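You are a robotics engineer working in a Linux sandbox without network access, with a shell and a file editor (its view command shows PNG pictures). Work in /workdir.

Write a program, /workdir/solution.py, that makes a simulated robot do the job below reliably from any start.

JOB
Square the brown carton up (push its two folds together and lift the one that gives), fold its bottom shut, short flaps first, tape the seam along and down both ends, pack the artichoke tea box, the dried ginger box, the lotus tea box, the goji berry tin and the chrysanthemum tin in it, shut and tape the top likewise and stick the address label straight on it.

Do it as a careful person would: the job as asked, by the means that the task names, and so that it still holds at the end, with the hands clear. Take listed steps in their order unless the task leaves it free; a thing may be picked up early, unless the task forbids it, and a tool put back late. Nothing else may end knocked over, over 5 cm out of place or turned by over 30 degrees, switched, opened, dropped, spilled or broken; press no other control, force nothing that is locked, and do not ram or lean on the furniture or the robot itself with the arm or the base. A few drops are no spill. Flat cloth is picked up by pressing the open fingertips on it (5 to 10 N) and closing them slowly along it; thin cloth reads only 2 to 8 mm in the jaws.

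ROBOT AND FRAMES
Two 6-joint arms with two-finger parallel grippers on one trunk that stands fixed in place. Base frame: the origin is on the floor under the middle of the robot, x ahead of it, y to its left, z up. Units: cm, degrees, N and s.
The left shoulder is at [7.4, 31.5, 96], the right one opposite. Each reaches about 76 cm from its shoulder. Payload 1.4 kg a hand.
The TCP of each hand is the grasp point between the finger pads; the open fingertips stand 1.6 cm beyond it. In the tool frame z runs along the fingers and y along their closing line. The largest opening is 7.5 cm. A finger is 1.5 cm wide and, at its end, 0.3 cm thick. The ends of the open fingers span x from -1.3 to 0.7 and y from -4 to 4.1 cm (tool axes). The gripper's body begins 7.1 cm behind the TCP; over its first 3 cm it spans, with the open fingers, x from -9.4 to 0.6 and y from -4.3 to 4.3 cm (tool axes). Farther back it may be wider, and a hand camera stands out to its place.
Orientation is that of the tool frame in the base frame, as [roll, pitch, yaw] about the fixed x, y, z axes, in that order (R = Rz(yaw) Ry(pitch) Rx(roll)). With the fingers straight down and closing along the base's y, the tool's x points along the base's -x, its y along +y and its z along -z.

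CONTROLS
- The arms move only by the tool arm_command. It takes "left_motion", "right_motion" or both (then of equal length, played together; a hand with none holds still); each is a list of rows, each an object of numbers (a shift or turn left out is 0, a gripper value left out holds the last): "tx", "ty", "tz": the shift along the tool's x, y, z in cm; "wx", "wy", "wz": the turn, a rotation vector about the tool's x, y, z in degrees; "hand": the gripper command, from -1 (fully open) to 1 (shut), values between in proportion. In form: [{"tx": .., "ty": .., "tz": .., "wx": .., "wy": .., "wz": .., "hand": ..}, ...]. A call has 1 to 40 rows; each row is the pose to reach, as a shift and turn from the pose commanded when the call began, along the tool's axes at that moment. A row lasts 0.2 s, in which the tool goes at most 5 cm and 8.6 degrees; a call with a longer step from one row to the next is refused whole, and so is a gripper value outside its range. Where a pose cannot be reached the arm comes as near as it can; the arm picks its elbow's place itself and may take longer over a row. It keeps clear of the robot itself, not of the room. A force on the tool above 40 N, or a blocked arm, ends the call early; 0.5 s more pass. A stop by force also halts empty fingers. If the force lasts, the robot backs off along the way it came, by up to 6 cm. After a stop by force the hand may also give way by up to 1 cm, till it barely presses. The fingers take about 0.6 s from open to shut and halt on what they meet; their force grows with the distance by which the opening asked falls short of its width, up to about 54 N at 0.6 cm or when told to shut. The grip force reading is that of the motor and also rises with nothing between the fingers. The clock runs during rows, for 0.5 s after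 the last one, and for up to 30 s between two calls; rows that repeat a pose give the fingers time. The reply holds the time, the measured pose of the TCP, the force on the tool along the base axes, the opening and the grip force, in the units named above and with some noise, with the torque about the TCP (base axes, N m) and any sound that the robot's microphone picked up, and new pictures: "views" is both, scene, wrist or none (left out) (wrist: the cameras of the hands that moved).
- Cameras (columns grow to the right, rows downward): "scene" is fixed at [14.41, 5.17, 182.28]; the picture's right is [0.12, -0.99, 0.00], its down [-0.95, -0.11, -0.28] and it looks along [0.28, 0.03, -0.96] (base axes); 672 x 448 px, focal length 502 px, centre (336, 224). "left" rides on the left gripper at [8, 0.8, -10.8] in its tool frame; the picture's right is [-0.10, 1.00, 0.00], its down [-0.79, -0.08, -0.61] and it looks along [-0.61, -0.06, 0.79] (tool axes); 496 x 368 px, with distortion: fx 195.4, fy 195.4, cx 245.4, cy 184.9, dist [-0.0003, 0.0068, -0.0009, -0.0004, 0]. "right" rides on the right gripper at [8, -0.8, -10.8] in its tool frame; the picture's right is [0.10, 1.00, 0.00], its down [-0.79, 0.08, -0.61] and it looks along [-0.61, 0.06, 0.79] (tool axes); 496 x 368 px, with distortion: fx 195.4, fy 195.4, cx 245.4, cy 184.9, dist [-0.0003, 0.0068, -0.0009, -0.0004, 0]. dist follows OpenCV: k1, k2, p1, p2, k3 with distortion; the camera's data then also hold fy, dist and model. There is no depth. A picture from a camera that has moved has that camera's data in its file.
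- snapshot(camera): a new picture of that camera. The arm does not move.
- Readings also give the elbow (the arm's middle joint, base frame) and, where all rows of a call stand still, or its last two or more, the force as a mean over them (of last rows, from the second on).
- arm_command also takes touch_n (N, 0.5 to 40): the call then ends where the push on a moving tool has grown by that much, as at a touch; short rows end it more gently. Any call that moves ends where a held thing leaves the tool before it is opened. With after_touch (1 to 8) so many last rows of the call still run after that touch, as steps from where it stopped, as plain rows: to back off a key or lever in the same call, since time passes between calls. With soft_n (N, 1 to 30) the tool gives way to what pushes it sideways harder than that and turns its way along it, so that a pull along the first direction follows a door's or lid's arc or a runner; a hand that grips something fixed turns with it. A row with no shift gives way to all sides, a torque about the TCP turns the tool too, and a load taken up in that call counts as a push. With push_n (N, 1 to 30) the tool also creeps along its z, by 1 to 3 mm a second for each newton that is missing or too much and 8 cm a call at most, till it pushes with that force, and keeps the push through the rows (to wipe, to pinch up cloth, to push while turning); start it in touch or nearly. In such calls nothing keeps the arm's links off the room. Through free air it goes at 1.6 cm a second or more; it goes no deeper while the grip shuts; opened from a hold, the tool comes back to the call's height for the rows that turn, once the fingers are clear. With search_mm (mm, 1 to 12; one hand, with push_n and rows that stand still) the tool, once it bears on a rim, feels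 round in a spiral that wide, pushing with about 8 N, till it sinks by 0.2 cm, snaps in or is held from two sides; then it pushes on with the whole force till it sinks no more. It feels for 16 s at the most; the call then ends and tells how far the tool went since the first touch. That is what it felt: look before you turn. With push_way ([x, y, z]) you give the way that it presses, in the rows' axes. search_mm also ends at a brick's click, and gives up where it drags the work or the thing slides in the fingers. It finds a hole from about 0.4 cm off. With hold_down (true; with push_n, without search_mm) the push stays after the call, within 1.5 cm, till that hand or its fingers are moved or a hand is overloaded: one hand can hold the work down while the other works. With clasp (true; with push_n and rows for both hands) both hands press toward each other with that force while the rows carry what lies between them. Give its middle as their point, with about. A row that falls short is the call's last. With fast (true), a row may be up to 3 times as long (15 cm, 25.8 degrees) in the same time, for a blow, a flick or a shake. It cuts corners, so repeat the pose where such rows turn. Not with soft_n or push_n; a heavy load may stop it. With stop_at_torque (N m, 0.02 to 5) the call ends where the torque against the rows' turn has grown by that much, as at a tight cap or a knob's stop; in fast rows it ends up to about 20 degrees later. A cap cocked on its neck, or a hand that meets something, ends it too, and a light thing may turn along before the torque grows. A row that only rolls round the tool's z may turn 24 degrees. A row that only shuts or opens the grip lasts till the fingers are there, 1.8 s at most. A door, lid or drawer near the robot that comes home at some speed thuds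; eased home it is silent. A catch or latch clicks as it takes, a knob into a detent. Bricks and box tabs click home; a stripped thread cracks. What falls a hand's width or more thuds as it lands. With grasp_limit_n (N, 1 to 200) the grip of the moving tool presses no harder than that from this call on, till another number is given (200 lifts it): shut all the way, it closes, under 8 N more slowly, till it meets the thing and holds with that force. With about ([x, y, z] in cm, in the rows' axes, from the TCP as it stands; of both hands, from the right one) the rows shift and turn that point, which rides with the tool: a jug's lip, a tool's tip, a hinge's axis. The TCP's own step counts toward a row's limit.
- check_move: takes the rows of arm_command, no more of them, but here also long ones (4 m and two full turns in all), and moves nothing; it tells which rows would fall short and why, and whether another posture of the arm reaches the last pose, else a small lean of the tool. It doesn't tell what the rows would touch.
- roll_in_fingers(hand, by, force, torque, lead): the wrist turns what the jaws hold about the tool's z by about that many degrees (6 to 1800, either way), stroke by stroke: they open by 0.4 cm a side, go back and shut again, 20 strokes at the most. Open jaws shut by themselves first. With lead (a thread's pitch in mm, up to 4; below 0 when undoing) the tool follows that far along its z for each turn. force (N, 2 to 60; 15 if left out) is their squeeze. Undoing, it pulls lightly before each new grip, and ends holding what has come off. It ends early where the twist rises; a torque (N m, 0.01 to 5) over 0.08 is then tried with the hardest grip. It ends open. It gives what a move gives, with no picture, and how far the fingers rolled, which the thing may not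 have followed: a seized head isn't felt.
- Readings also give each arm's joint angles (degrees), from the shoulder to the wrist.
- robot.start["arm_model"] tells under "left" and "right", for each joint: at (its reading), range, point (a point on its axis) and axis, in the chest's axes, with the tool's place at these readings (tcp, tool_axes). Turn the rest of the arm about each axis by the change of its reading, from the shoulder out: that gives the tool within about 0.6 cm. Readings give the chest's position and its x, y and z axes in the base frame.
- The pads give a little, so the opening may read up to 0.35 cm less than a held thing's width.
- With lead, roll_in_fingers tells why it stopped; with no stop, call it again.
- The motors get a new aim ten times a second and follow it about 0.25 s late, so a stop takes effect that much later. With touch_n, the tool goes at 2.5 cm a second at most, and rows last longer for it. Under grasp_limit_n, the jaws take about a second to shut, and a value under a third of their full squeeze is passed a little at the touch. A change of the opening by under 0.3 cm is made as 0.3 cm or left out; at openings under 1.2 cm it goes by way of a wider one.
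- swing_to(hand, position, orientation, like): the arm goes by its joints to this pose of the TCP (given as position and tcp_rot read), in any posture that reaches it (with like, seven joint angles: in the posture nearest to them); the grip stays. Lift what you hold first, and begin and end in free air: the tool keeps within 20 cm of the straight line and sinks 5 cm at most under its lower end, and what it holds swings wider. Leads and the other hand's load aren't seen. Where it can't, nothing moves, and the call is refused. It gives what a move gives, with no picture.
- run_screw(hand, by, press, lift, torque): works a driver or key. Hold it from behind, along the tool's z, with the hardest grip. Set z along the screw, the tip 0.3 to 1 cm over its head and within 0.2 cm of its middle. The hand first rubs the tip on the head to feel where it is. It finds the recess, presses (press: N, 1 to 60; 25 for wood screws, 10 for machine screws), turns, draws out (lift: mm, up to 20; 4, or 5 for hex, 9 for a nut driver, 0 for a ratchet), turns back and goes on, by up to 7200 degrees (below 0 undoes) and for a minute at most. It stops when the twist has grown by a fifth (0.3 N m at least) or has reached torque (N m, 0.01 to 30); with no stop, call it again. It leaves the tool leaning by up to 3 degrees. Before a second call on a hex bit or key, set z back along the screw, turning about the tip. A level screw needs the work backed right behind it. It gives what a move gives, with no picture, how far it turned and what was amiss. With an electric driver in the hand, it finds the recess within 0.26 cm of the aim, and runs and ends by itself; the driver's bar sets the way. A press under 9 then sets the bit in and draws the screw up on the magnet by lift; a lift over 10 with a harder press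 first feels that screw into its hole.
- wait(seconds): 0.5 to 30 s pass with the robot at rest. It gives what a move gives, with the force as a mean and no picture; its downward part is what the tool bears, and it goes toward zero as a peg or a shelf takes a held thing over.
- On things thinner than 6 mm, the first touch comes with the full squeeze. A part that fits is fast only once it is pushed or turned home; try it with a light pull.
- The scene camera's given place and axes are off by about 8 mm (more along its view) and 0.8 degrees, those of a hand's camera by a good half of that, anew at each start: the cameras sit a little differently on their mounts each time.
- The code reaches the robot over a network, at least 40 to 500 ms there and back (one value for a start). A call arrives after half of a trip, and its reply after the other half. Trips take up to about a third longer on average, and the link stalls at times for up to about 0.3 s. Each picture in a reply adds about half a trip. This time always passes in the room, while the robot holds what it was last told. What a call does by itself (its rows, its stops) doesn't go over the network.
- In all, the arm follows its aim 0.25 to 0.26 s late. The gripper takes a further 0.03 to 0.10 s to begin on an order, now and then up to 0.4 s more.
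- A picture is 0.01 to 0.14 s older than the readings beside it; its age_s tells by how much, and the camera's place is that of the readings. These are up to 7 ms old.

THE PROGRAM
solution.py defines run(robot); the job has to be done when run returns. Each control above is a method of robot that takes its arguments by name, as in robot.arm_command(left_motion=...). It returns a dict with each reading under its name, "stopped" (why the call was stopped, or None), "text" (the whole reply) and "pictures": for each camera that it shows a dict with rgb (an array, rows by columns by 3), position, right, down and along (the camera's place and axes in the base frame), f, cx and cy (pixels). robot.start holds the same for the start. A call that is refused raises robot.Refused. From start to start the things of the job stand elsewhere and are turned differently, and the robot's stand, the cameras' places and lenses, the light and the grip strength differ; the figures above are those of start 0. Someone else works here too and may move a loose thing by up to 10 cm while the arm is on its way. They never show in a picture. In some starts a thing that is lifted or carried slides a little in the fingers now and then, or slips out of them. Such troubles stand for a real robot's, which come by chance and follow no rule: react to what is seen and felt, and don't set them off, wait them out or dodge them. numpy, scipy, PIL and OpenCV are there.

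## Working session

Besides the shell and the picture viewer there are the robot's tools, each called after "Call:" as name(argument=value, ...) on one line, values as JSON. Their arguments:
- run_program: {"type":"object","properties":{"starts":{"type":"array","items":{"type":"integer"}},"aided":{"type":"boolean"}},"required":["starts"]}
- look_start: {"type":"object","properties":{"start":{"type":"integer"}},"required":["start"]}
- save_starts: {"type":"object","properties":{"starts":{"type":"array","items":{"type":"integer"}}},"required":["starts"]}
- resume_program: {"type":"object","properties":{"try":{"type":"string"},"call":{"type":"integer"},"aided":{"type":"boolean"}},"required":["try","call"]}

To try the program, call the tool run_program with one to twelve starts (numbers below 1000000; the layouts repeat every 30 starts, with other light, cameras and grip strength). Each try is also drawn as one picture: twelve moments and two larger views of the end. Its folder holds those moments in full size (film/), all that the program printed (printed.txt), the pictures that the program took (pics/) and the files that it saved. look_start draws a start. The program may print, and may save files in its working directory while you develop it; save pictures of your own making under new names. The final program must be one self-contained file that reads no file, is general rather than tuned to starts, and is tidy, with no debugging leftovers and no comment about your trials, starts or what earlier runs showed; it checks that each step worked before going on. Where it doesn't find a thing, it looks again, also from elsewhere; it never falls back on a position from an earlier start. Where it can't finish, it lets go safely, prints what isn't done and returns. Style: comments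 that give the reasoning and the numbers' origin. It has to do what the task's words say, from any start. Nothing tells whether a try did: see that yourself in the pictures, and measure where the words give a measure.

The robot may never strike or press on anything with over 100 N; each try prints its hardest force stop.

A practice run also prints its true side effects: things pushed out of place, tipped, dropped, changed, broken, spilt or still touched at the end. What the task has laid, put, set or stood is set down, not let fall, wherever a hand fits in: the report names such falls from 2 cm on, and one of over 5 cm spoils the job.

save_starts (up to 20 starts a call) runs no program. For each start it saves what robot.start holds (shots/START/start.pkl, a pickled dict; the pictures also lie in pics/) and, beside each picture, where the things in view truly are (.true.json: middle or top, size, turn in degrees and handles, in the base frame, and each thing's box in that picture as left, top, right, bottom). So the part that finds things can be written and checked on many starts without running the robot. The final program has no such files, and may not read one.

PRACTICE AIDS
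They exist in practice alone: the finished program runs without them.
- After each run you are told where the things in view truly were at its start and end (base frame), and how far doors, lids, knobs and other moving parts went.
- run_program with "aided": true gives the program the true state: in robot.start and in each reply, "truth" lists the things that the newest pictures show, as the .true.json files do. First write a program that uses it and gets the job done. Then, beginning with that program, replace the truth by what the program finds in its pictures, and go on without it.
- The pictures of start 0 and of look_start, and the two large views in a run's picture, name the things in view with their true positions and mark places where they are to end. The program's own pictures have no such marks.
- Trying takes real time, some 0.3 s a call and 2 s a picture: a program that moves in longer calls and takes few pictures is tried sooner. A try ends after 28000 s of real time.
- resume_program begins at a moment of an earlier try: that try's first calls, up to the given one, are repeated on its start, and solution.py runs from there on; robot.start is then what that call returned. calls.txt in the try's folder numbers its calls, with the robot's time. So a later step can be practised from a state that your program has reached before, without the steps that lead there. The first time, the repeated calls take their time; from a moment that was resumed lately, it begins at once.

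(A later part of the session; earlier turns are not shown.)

```bash
cd /workdir; for r in 043_start104 044_start92 045_start98; do grep -E "^--| st|heard|tail|tape [0-9]|slid|Error|TROUB|resumed" runs/$r/log.txt | cut -c1-190; echo; done
```

```text
resumed 039_start104 clock 247.5, was 247.5
142  see tape g q0.78/132  slid(0.1 -0.0 0.2 -0.2 -0.2 0.2)
   >> 143  heard: rip
   >> 144  heard: rip, rip, snap
152  see tape g q0.78/121  slid(0.3 -0.1 0.4 -0.4 -1.3 0.6)
   >> 154  heard: rip, rip, rip
155 st bel(0.2 -10.1 1.6) 10 true(-0.3 -10.0 1.5) 10 t90 raised 0.0
   >> 157  heard: rip, rip, rip, rip
157 st bel(0.4 8.7 1.2) 50 true(-0.4 9.0 1.4) 50 t91 raised 0.2
159 st3 (13.8 -1.6 94.0) bel(0.2 13.9 -1.5) 91 true(-0.6 14.2 -1.4) 92 t85 True raised -0.2
160 st4 (12.6 -1.6 94.0) bel(-0.6 12.0 -1.7) 92 true(-1.1 12.8 -1.7) 92 t85 True raised -0.2
   >> 161  heard: snap, rip
161 st6 (12.6 -5.3 92.0) bel(-0.4 12.0 -5.8) 90 true(-0.5 12.6 -5.8) 90 t85 True raised -0.2
   >> 162  heard: snap
162 st8 (15.6 7.0 45.0) bel(0.5 16.4 6.9) 43 true(-0.1 16.9 6.9) 44 t92 True raised -0.2
TROUBLE the roller has left its way

resumed 039_start92 clock 206.6, was 206.6
142  see tape g q0.81/141  slid(0.0 0.0 0.0 0.0 -0.4 0.4)
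   >> 143  heard: rip
   >> 144  heard: rip, snap
152  see tape g q0.77/122  slid(-0.0 0.0 0.2 0.1 -0.8 0.5)
   >> 154  heard: rip, rip, rip
155 st bel(-0.1 -10.2 1.5) 10 true(-0.2 -10.2 1.5) 10 t90 raised 0.0
   >> 157  heard: rip, rip, rip, rip
157 st bel(0.1 8.9 0.6) 50 true(0.6 8.5 1.5) 51 t90 raised 0.1
159 st3 (13.8 -1.6 94.0) bel(-0.0 13.8 -2.1) 92 true(1.2 14.0 -1.1) 93 t84 True raised -0.8
   >> 160  heard: rip
160 st4 (12.6 -1.6 94.0) bel(-0.9 11.9 -2.4) 93 true(0.6 12.7 -1.7) 94 t84 True raised -0.8
   >> 161  heard: rip
161 st6 (12.6 -5.3 92.0) bel(-0.7 11.8 -6.5) 91 true(0.6 12.7 -5.5) 91 t84 True raised -0.8
   >> 162  heard: snap
162 st8 (15.6 7.0 45.0) bel(0.4 16.1 6.2) 44 true(0.6 16.1 6.8) 45 t91 True raised -0.8
  tail right 999988787770000
  tail left 877777777776000
tape 6776655676667766555776 877777 999987

resumed 039_start98 clock 636.1, was 636.1
418  see tape g q0.80/115  slid(0.1 0.0 0.2 0.1 -0.8 -0.0)
   >> 420  heard: rip, rip, snap
428  see tape g q0.72/100  slid(0.1 0.0 0.3 0.0 -1.1 0.3)
   >> 430  heard: rip, rip, rip
431 st bel(-0.4 -9.8 1.2) 9 true(-0.3 -9.9 1.4) 9 t90 raised 0.0
   >> 433  heard: rip, rip, rip, rip
433 st bel(0.3 8.9 0.8) 49 true(-0.4 8.6 1.5) 50 t91 raised -0.2
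435 st3 (13.8 -1.6 94.0) bel(0.0 13.8 -2.2) 92 true(-0.6 13.8 -1.6) 93 t84 True raised -0.6
436 st4 (12.6 -1.6 94.0) bel(-0.9 12.1 -2.1) 93 true(-1.2 12.5 -1.6) 93 t85 True raised -0.6
   >> 437  heard: snap, rip, snap, rip
437 st6 (12.6 -5.3 92.0) bel(-0.7 12.1 -6.4) 90 true(-1.0 12.6 -5.8) 91 t84 True raised -0.6
   >> 438  heard: snap
438 st8 (15.6 7.0 45.0) bel(0.3 16.2 6.4) 43 true(-0.9 16.2 6.9) 44 t91 True raised -0.6
  tail right 999989888999999
  tail left 000000027666778
tape 7777777777767777777767 000000 998898
TROUBLE the tape does not cover the seam and both ends
```

```bash
cd /workdir; python3 - <<'E'
import json,glob,cv2,numpy as np
def pic(run,n):
    D=[json.loads(l) for l in open('/workdir/runs/%s/dat.jsonl'%run) if l.startswith('{"pic"')]
    F=[f for f in sorted(glob.glob('/workdir/runs/%s/pics/*.png'%run),key=lambda f:int(f.split('/')[-1].split('_')[0])) if not f.split('/')[-1].startswith('000_')]
    return cv2.imread({d['n']:f for d,f in zip(D,F)}[n])
a=pic('039_start93',69)[::-1,::-1][150:290,90:260]
b=pic('039_start104',134)[::-1,::-1]
c=pic('039_start104',150)[::-1,::-1]
d=pic('039_start104',151)[::-1,::-1]
r=lambda im:cv2.resize(im,(int(im.shape[1]*520/im.shape[0]),520),interpolation=cv2.INTER_CUBIC)
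top=np.hstack([r(a),r(b)]); bot=np.hstack([r(c),r(d)]); W=max(top.shape[1],bot.shape[1])
cv2.imwrite('tmp/a.png',np.vstack([np.pad(i,((0,0),(0,W-i.shape[1]),(0,0))) for i in (top,bot)]))
E
```

```text
(no output)
```

View /workdir/tmp/a.png

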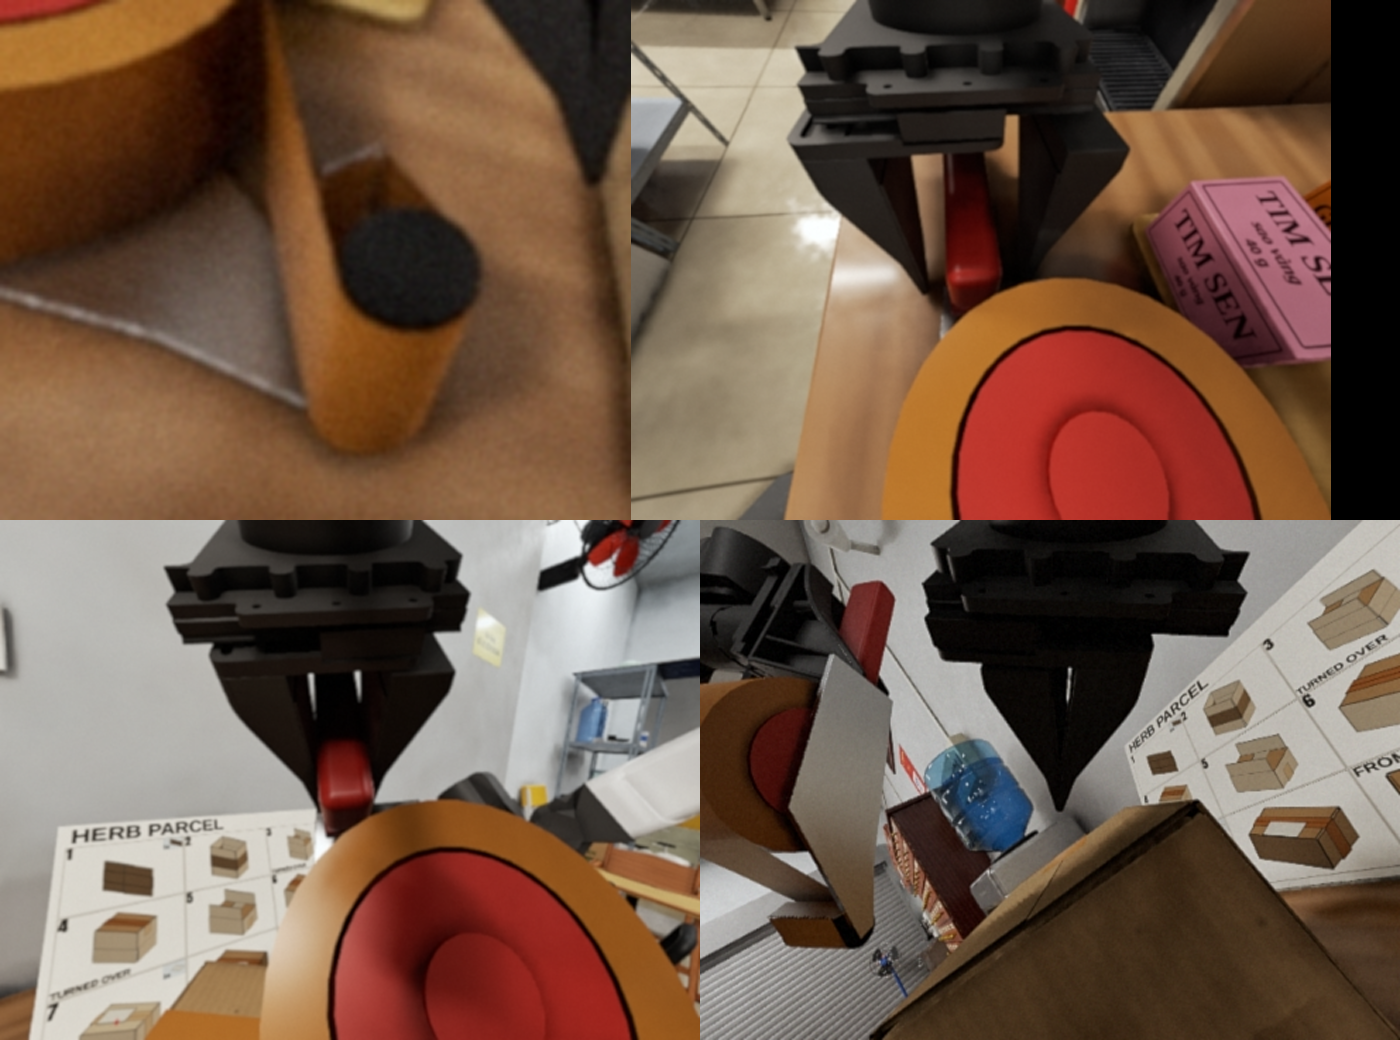

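```bash
cd /workdir; wc -l src/*.py; cat tmp/e1.py; cat tmp/r.py | cut -c1-300 | head -30
```

```text
     5 src/a_doc.py
   114 src/a_geom.py
   115 src/b_arm.py
   234 src/c_move.py
   170 src/d_things.py
   416 src/e_fit.py
   188 src/e_see.py
    75 src/e_truth.py
   204 src/f_poses.py
   915 src/g_job.py
    57 src/z_dev.py
    13 src/z_run.py
  2506 total
_run_gun = Job.run_gun
def run_gun(self, stations, raised=0):
    if stations is not TAPE_LEFT:
        r = _run_gun(self, stations, raised); note(DEV['n'], 'st', true_roller(self), 'raised %.1f' % raised); return r
    for ks in ((0,1,2,3),(4,),(5,6),(7,8)):
        S = [stations[k] for k in ks]
        ok = self.arms.try_move(left=[self.with_gun(y, z + raised, lean, onward, down) for y, z, lean, onward, down, speed in S], speed=[s[-1] for s in S])
        note(DEV['n'], 'st%d' % ks[-1], f1(S[-1][:3]), true_roller(self), ok, 'raised %.1f' % raised)
    return self.arms.try_move(left=self.gun_aloft(END - 2, TOP + 4, 25), speed=16)
Job.run_gun = run_gun
ATTEMPTS = 1

RESUME = json.loads('[{"step": 4, "name": "taping the bottom", "clock": 247.5, "right": [40.95, -7.39, 94.03], "state": {"n": 128, "blob": "eJzsfXk4lc0bsC0hRKGSrbKH7Nkyxy5kX7Mvx74eu+xZc9JC2qRNKpVKJVRG2rWQSiXJloQole1t+Q7nGentfV71Xtf3Xd8fv/mjcZ7nfu655565Z+bepmSGHfZqNFMlIV+cTGudP1mxepBCooOFPN1JESHBU08Y
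```

```bash
cd /workdir; grep -n "TAPE_\|def gun_over\|def tape\|def run_gun\|def too_low" src/*.py; sed -n '/^# .*[Tt]ape/,/^def label/p' src/f_poses.py | head -120
```

```text
src/f_poses.py:100:def gun_over(y, z, lean):
src/f_poses.py:112:TAPE_RIGHT = [(-LONG / 2, TOP + 2.5, 12, 0, 0, 16), (-END - 2, TOP + 1.5, 8, 0, 0, 10), (-END - 2, TAIL + 1, 8, 0, 0, 12),
src/f_poses.py:115:TAPE_TOP = [(-5, TOP, 12, 1, 6, 5), (2, TOP, 22, 1, 6, 6), (5, TOP, 36, 1, 6, 8), (8, TOP, 52, 0.5, 6, 8)]
src/f_poses.py:116:TAPE_LEFT = [(9, TOP, 68, 0, 5, 8), (10, TOP, 78, 0, 0, 8), (END + 1.2, TOP, 90, 0, 0, 8), (END + 1.2, -1.6, 94, 0, 0, 8),
src/g_job.py:389:        taping = [(gun_over(*station[:3]) @ GUN_GRIP).pushing(GUN_WEIGHT * Z) for station in (*TAPE_RIGHT[1:3], *TAPE_LEFT[2:4], TAPE_LEFT[6], TAPE_LEFT[-2])]
src/g_job.py:690:    def tape(self):
src/g_job.py:710:    def too_low(self):
src/g_job.py:726:    def run_gun(self, stations, raised=0):
src/g_job.py:728:        last = [self.gun_aloft(END - 2, TOP + 4, 25)] * (stations is TAPE_LEFT)
src/g_job.py:740:        for stretch, stations in dict(right=TAPE_RIGHT, top=TAPE_TOP, left=TAPE_LEFT).items():
# roller takes both in the air. With the handle 5 degrees back from the normal of what the roller bears on, the tape is cut or
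# not laid, so the gun lies down past level for the left end. It leans over the right corner as far as its side plate allows.
TAPE_RIGHT = [(-LONG / 2, TOP + 2.5, 12, 0, 0, 16), (-END - 2, TOP + 1.5, 8, 0, 0, 10), (-END - 2, TAIL + 1, 8, 0, 0, 12),
              (-END, TAIL + 1, 8, 0, 0, 3), (-END, TAIL + 1, 8, 5.5, 0, 4), (-END, -0.8, 8, 5.5, 0, 4),
              (0.6 - END, TOP + 1.2, 8, 0, 0, 5), (-10.4, TOP + 1, 10, 0, 0, 6), (-10, TOP, 10, 0, 6, 5)]
TAPE_TOP = [(-5, TOP, 12, 1, 6, 5), (2, TOP, 22, 1, 6, 6), (5, TOP, 36, 1, 6, 8), (8, TOP, 52, 0.5, 6, 8)]
TAPE_LEFT = [(9, TOP, 68, 0, 5, 8), (10, TOP, 78, 0, 0, 8), (END + 1.2, TOP, 90, 0, 0, 8), (END + 1.2, -1.6, 94, 0, 0, 8),
             (END, -1.6, 94, -6.5, 0, 5), (END, TAIL + 0.4, 92, -6.5, 1.5, 4), (END, TAIL + 0.2, 92, -6.5, 1.5, 0.5),
             (END + 2, TAIL + 0.7, 90, 0, 0, 8), (END + 3, 7, 45, 0, 0, 16)]


def aloft(hand):
    """Held level, the gun bends the wrist by 8 degrees, and at the end of a call the robot may take
    that for a blocked arm. So in free air the hand dips (rim axes), which shortens the gun's lever by a third."""
    return Pose(hand.p - [6, 0, 3], turn(35 * Y) @ hand.R)


CLASPS = dict(left=(1, 38, 25, 45), right=(-1, 40, 60, 120))


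def clasping(side, force=0, off=0):
    """A fingertip against an end wall, seen from the point midway between the hands. The rest
    of the hand stays beyond the wall's plane, so that the carton can turn past it."""
    sign, lean, swing, spin = CLASPS[side]
    back = vec(-cos(swing), 0, sin(swing))
    R = frame(-sign * Y * sin(lean) - back * cos(lean), np.cross(back, Y)) @ turn(spin * Z)
    return tips(sign * (LONG / 2 + CARD + 0.3 + off) * Y, R, -sign * force * Y)


# The clasp lies this far from the far wall and over the table: level with the carton's centre of
# gravity and 4.5 cm on this side of it, so that the lifted carton tips away by its own weight.
CLASP_BACK, CLASP_UP = 12.4, 11.6


def laying_down(start, end):
    """The point between the hands while they lift the standing carton, tip it and let it down on its far wall."""
    first = start @ Pose([WIDE / 2 + CARD - CLASP_BACK, 0, CLASP_UP])
    foot = end @ Pose(-(HIGH / 2 + FLAP) * X)
    arc = [foot @ Pose(turn(tilt * Y) @ vec(-CLASP_BACK, 0, CLASP_UP) + up * Z, turn(hands * Y))
           for tilt, hands, up in ((35, 42, 2.4), (45, 44, 0.6), (55, 44, 0), (67, 44, 0), (79, 44, 0), (90, 44, 0))]
    middle = first.toward(arc[0], 0.4)
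    return [first, first + 1.5 * Z, middle + (arc[0].p[2] - 1.5 - middle.p[2]) * Z] + arc


FLOOR = 1.5 * CARD - HIGH  # of the upright carton, below its rim
# Places in the carton as (x, y, pitch), in two rows. The hand is 20 cm long in a 22 cm opening,
# so it reaches the ends pitched, with its camera toward the middle.
SLOTS = {'box': [(3.5, 6, 35), (3.5, -6, 35), (-3.5, 6.4, 35)], 'tin': [(-3.5, -0.3, 0), (-3.5, -7.2, 37)]}
GRIP_UP = 0.8  # the TCP over the middle of a thing
PAD = 0.6  # the middle of an upright finger's pad lies this far beside the TCP
OVER_FLAPS = HIGH + FLAP + 1


def packing(slot, up=0):
    """The hand comes down in the middle. Below, it leans so that its outer finger runs along the wall
    and the wrist's motor keeps off the far flap."""
    x, y, pitch = slot
    share = np.interp(up, [5, 11], [1, 0])
    lean = share * (12 if x > 0 else -8) + np.interp(up, [11, OVER_FLAPS], [0, 14])
    return Pose([share * x, y, FLOOR + BOX[2] / 2 + GRIP_UP + 0.3 + up], turn(-lean * Y) @ tool(90 * np.sign(y), pitch))


DRAWN = 11  # how far a thing that is out of reach is drawn nearer


def hooking(pitch, spin, nearer=0, up=0):
    """The shut fingers slant across a thing's far edge, in axes at its middle that point away from
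    the robot. Pulled by that edge it is also pressed down a little, so that it does not tip."""
    return tips((BOX[1] / 2 + 2 - nearer, 0, BOX[2] / 2 - 1 + up), tool(0, pitch, 0, spin))


# The right hand's ways to pinch the label, in the label's axes, the most level first. It overhangs the feeder's peel plate by 2.4 cm.
PINCHED = 1.5
LABEL_GRIPS = [tip_at(vec(PINCHED - LABEL[0] / 2, 0, 0.2), tool(yaw, pitch, 0, 90)) for pitch in (66, 58, 50) for yaw in (0, 12, -12, 24, -24)]
LABEL_PLACE = Pose([3.1, 0, CARD / 2], turn(90 * Z))  # beside the seam and along it (rim axes), as on the instruction board


def tilted(grip, pitch):
    """The same grip with the fingers turned to another pitch about the pinch."""
    pinch = Pose((PINCHED - LABEL[0] / 2) * X)
    return pinch @ Pose(R=turn((math.degrees(math.acos(-grip.R[2, 2])) - pitch) * Y)) @ pinch.inv() @ grip


def labelling(grip, up):
```

```bash
cd /workdir; sed -n 85,120p src/f_poses.py; sed -n 620,790p src/g_job.py
```

```text
# The right hand holds the carton against the gun by friction. Near a corner it would be a mere pivot, so it presses
# as nearly in line with the roller as there is room for, and pushes a little against it: (x, y, push along y).
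BRACES = dict(right=(3.8, -7.5, -2), top=(5.5, -8, 0), left=(0.5, -7, 3))


def bracing(stretch, up=0, force=0):
    """The shut hand comes from the far side of the seam, spun so that its wedge points away from the gun."""
    x, y, against = BRACES[stretch]
    return tips((x, y, 0.35 + up), tool(116, 70, 0, 45), (0, against * bool(force), -force))


GUN_GRIP = Pose([-18.5, 3.1, -1], frame([sin(10), 0, -cos(10)], -Y))  # the left hand in the gun's axes


def gun_over(y, z, lean):
    """The gun with its roller over the seam (rim axes); it lays tape toward +y, and the handle leans that way.
    Once level it also rolls a little, which keeps the hand off the table and the wrist off its stop."""
    along = -Z * cos(lean) - Y * sin(lean)
    return Pose([0, y, z], turn(7 * (lean >= 90) * Y) @ np.column_stack([along, np.cross(-X, along), -X]))


TOP, END = CARD / 2 + ROLLER_R, LONG / 2 + CARD + ROLLER_R  # the roller's middle on the top and on an end wall
TAIL = -5.5  # how far the tape goes down each end, as on the instruction board
# The roller's way as (y, z, lean, push along y, push down, speed). So soft an arm cannot press round a corner, so the
# roller takes both in the air. With the handle 5 degrees back from the normal of what the roller bears on, the tape is cut or
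# not laid, so the gun lies down past level for the left end. It leans over the right corner as far as its side plate allows.
TAPE_RIGHT = [(-LONG / 2, TOP + 2.5, 12, 0, 0, 16), (-END - 2, TOP + 1.5, 8, 0, 0, 10), (-END - 2, TAIL + 1, 8, 0, 0, 12),
              (-END, TAIL + 1, 8, 0, 0, 3), (-END, TAIL + 1, 8, 5.5, 0, 4), (-END, -0.8, 8, 5.5, 0, 4),
              (0.6 - END, TOP + 1.2, 8, 0, 0, 5), (-10.4, TOP + 1, 10, 0, 0, 6), (-10, TOP, 10, 0, 6, 5)]
TAPE_TOP = [(-5, TOP, 12, 1, 6, 5), (2, TOP, 22, 1, 6, 6), (5, TOP, 36, 1, 6, 8), (8, TOP, 52, 0.5, 6, 8)]
TAPE_LEFT = [(9, TOP, 68, 0, 5, 8), (10, TOP, 78, 0, 0, 8), (END + 1.2, TOP, 90, 0, 0, 8), (END + 1.2, -1.6, 94, 0, 0, 8),
             (END, -1.6, 94, -6.5, 0, 5), (END, TAIL + 0.4, 92, -6.5, 1.5, 4), (END, TAIL + 0.2, 92, -6.5, 1.5, 0.5),
             (END + 2, TAIL + 0.7, 90, 0, 0, 8), (END + 3, 7, 45, 0, 0, 16)]


        if far < 36:
            self.pinch('right', 'far')
            self.turn_down('far', force)
        self.press_home('far', force)
        arms.try_move(left=[rim @ holding_near(), rim @ holding_near(8)], right=self.carton.rim @ pressing('far', 90, 11), speed=8)
        self.carton.set_flaps(90, *OUT)
        self.see(scan=['near', 'far'])
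        if min(self.flap('near'), self.flap('far')) < 72:
            raise Trouble('the long flaps are not held down')
        self.carton.set_flaps(90, *OUT)
        self.flaps_held = True

    def turn_down(self, wall, force):
        """The hand cannot turn all the way with a pinched flap. From 60 degrees on a push no longer shoves
        the carton, so there it opens and turns back, which brings the inner finger out from under the flap."""
        self.roll('right', wall, 60, 0.8 * force)
        for angle, hand, opening in ((60, 32, 1.8), (66, 0, BOTH)):
            self.arms.try_move(right=self.carton.rim @ rolling(wall, angle, 0, -force * flap_normal(wall, angle), hand, opening), opening=dict(right=opening))
        self.carton.set_flaps(66, wall)
        film(self); show(self, 'unrolled')  #D

    def press_home(self, wall, force):
        """Gives the force that it took."""
        start = self.flap(wall)
        way = [(angle, np.interp(angle, (46, 66), (0.3, 1))) for angle in np.linspace(start, 90, 4)]
        for _ in range(3):
            self.arms.try_move(right=[self.carton.rim @ pressing(wall, angle, share * force) for angle, share in way], speed=6)
            lag, way = self.lag('right')[2], way[-1:]
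            show(self, wall + '90', '%.1f' % force)  #D
            if lag < 0.4:
                break
            force = min(force + 0.8 + 1.3 * lag, 11)
        if abs(lag) > 1.2:  # it jams, or the finger has slipped off
            raise Trouble('the %s flap does not go down' % wall)
        return force

    # ------------------------------------------------------------ taping

    def take_gun(self):
        arms = self.arms
        self.reach_for('tape gun', 'left', 5, lambda: [GUN_GRIP + up * Z for up in (9, 4.5, 0)])
        if abs(arms.grip('left', 0, grasp_limit_n=200) - GRIPPED['tape gun']) > 0.5:
            arms.grip('left', 5)
            raise Trouble('the tape gun is not between the fingers')
        self.hold('tape gun', 'left', GUN_GRIP, GUN_BALLS)
        arms.load['left'] = GUN_WEIGHT * Z, GUN_GRIP.inv() @ GUN_BALANCE
        self.eyes.doubt('left arm', (0, 0.7, 0.7, 0.7, 0.3, 0.3))  # the load bends the arm beyond what the motors feel
        arms.move(left=arms.goal['left'] + 9 * Z, speed=10)

    def with_gun(self, y, z, lean, onward=0, down=0):
        """The left hand's pose for a place of the roller, however the gun sits in the fingers."""
        gun = self.world.places['tape gun']
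        return self.carton.rim @ (gun_over(y, z, lean) @ gun.inv()).pushing((0, onward, -down), gun.p)

    def gun_aloft(self, y, z, lean):
        return self.carton.rim @ aloft(self.carton.rim.inv() @ self.with_gun(y, z, lean))

    def roller(self):
        return self.carton.rim.inv() @ self.eyes.place('tape gun').p

    def bring_gun(self, opening=None, **goals):
        was = self.world.places['tape gun']
        self.approach(opening, **goals)
        self.check_held('tape gun')
        found = self.eyes.look_at_held('tape gun', was)
        show_look(self, 'tape gun')  #D
        far, round_ = (self.world.places['tape gun'] @ GUN_GRIP).gap(Pose())
        if not found or far > 3 or round_ > 15:
            raise Trouble('the tape gun has slid in the fingers')

    def tape(self):
        """A short piece holds the flaps, so that the right hand can get out of the way of the whole strip."""
        if not self.flaps_held and not self.taped:
            self.fold_shut()
        if self.flaps_held or not self.check_tape():
            self.take_gun()
            if self.flaps_held:
                self.tack()
            self.lay_strip()
            self.put_back('tape gun')
            if not self.check_tape():
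                raise Trouble('the tape does not cover the seam and both ends')

    def check_flaps(self):
        """The long flaps come up together, and the pictures may show it of only one."""
        self.taped = min(self.flap('near'), self.flap('far')) > 72
        self.carton.set_flaps(90, *OUT)
        if not self.taped:
            raise Trouble('the tape does not hold the flaps')

    def too_low(self):
        """By how much the roller is lower than the joints tell; for when it bears on the top."""
        return np.clip(self.roller()[2] - TOP, -1, 2)

    def tack(self):
        arms, gun = self.arms, self.with_gun
        self.bring_gun(left=self.gun_aloft(2, TOP + 4, 15))
        arms.try_move(left=[gun(2, TOP + 3, 15), gun(2, TOP + 0.2, 15), gun(2, TOP + 0.5, 15, 0, 5)], speed=(8, 4, 4), rest=2)
        top = TOP + self.too_low()
        arms.try_move(left=[gun(9, top, 18, 1, 5), gun(9.4, top + 1, 18), gun(9.4, top + 13, 20), self.gun_aloft(9.4, TOP + 4, 20)],
                      speed=(4, 4, 8, 14))  # the tape tears on the blade once 12 cm hang free
        arms.move(right=[self.carton.rim @ pressing('far') + up * Z for up in (0, 5)], speed=5)
        self.flaps_held = False
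        self.see(scan=['near', 'far'])
        self.check_flaps()

    def run_gun(self, stations, raised=0):
        poses = [self.with_gun(y, z + raised, lean, onward, down) for y, z, lean, onward, down, _ in stations]
        last = [self.gun_aloft(END - 2, TOP + 4, 25)] * (stations is TAPE_LEFT)
        return self.arms.try_move(left=poses + last, speed=[station[-1] for station in stations] + [16] * len(last))

    def brace(self, before, stretch):
        way = [bracing(before), bracing(before, 1.5)] if before else []
        way += [bracing(stretch, 1.2), bracing(stretch, -0.3), bracing(stretch, 0, 10)]
        self.arms.move(right=[self.carton.rim @ pose for pose in way], speed=7)

    def lay_strip(self):
        """The first two stretches end with the roller on the top, which then bears the gun."""
        arms, before, raised = self.arms, None, 0
        self.bring_gun(dict(right=0), left=self.gun_aloft(-3, TOP + 4, 12), right=self.carton.rim @ bracing('right', 3))
        for stretch, stations in dict(right=TAPE_RIGHT, top=TAPE_TOP, left=TAPE_LEFT).items():
            self.brace(before, stretch)
            done, before = self.run_gun(stations, raised), stretch
            show(self, 'ran ' + stretch, f1(self.roller()))  #D
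            self.check_held('tape gun')
            _, y, z = self.roller()
            if not done or z < TOP - 1.8 or y < stations[-1][0] - 1.2 and stretch != 'left':  # it may catch on a corner
                arms.try_move(left=[arms.pose('left') + 12 * Z, self.gun_aloft(0, TOP + 6, 20)], speed=10)  # tears the tape off
                raise Trouble('the roller has left its way')
            raised = self.too_low()
        arms.move(right=[self.carton.rim @ bracing('left', up) for up in (0, 3)], speed=8)

    def check_tape(self):
        """In turn each hand looks at its end wall; the scene camera sees the top past one or the other."""
        top, tails = np.array([(x, y, CARD / 2) for x in (-0.8, 0.8) for y in range(-10, 11, 2)]), []
        seam = np.full(len(top), np.nan)
        for side in ('right', 'left'):
            wall, rim = OUT[side] * (LONG / 2 + CARD), self.carton.rim
            self.approach(SHUT, ['near', 'far'], **{**REST, side: self.viewpoint(side, rim @ (wall - 2 * Z), rim.R @ OUT[side])})
            self.check_flaps()
            rim = self.carton.rim
            aside, tail = rim.R @ (4.8 * X), wall + [(x, 0, -z) for x in (-0.6, 0.6) for z in (1, 2, 3)]
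            seam = np.fmax(seam, self.eyes.tint(rim @ top, aside, Z))
            tails.append(self.eyes.tint(rim @ tail, aside, rim.R @ OUT[side]))
            note('  tail', side, digits(self.eyes.tint(rim @ (wall + [(0, 0, -z) for z in np.arange(0.5, 8, 0.5)]), aside, rim.R @ OUT[side])))  #D
        note('tape', *map(digits, (seam, *tails[::-1])))  #D
        return all((tint < 0.1).mean() < 0.15 for tint in (seam, *tails))  # tape gives 0.3, and half of that where it glares

    # ------------------------------------------------------------ packing

    def pack_next(self):
        """The nearest first, as the hand reaches over its place for the others."""
        shoulder, self.taped = self.arms.chain['left'].points[0], False
        name = min((name for name in GOODS if name not in self.packed), key=lambda name: norm(self.world.places[name].p - shoulder))
        if not self.in_carton(name):
            self.put_in(name, SLOTS['box' if GOODS[name] is BOX else 'tin'][sum(GOODS[other] is GOODS[name] for other in self.packed)])
        self.packed.append(name)
        if len(self.packed) == len(GOODS):  # from here on they are hidden
            self.world.places = {name: place for name, place in self.world.places.items() if name not in GOODS}

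    def way_to(self, name, pitch):
        """Across a box or a tin, from the easiest side. Far out the hand comes a little askew, which
        the box follows as the fingers shut, and leans toward it. Farther still, it is drawn nearer first."""
        place, size, chain = self.world.places[name], GOODS[name], self.arms.chain['left']
        yaws = np.add.outer((0, 180), (-20, -10, 0, 10, 20)).ravel() if size is BOX else range(0, 360, 15)
        ways = np.array([(yaw, lean) for yaw in yaws for lean in range(-20, 21, 5)])
        upright = Pose(R=tool(0, pitch)) @ Pose(PAD * (pitch == 0) * X)
        steps = [upright @ Pose(-7 * Z) + 3 * Z, upright + 4.5 * Z, upright]  # the camera looks along the fingers
        leads = [[Pose(GRIP_UP * Z, turn(yaw * Z) @ turn(lean * X)) @ step for step in steps] for yaw, lean in ways]
        eases = self.ease_to_reach(name, [lead + [lead[-1] + 7 * Z] for lead in leads], size[1] + 1.6)
        pick = int(np.argmax(np.minimum(eases, 1.5) - 0.04 * abs(ways[:, 1]) - 0.015 * abs(wrap(ways[:, 0], 180)) * (size is BOX)))
```

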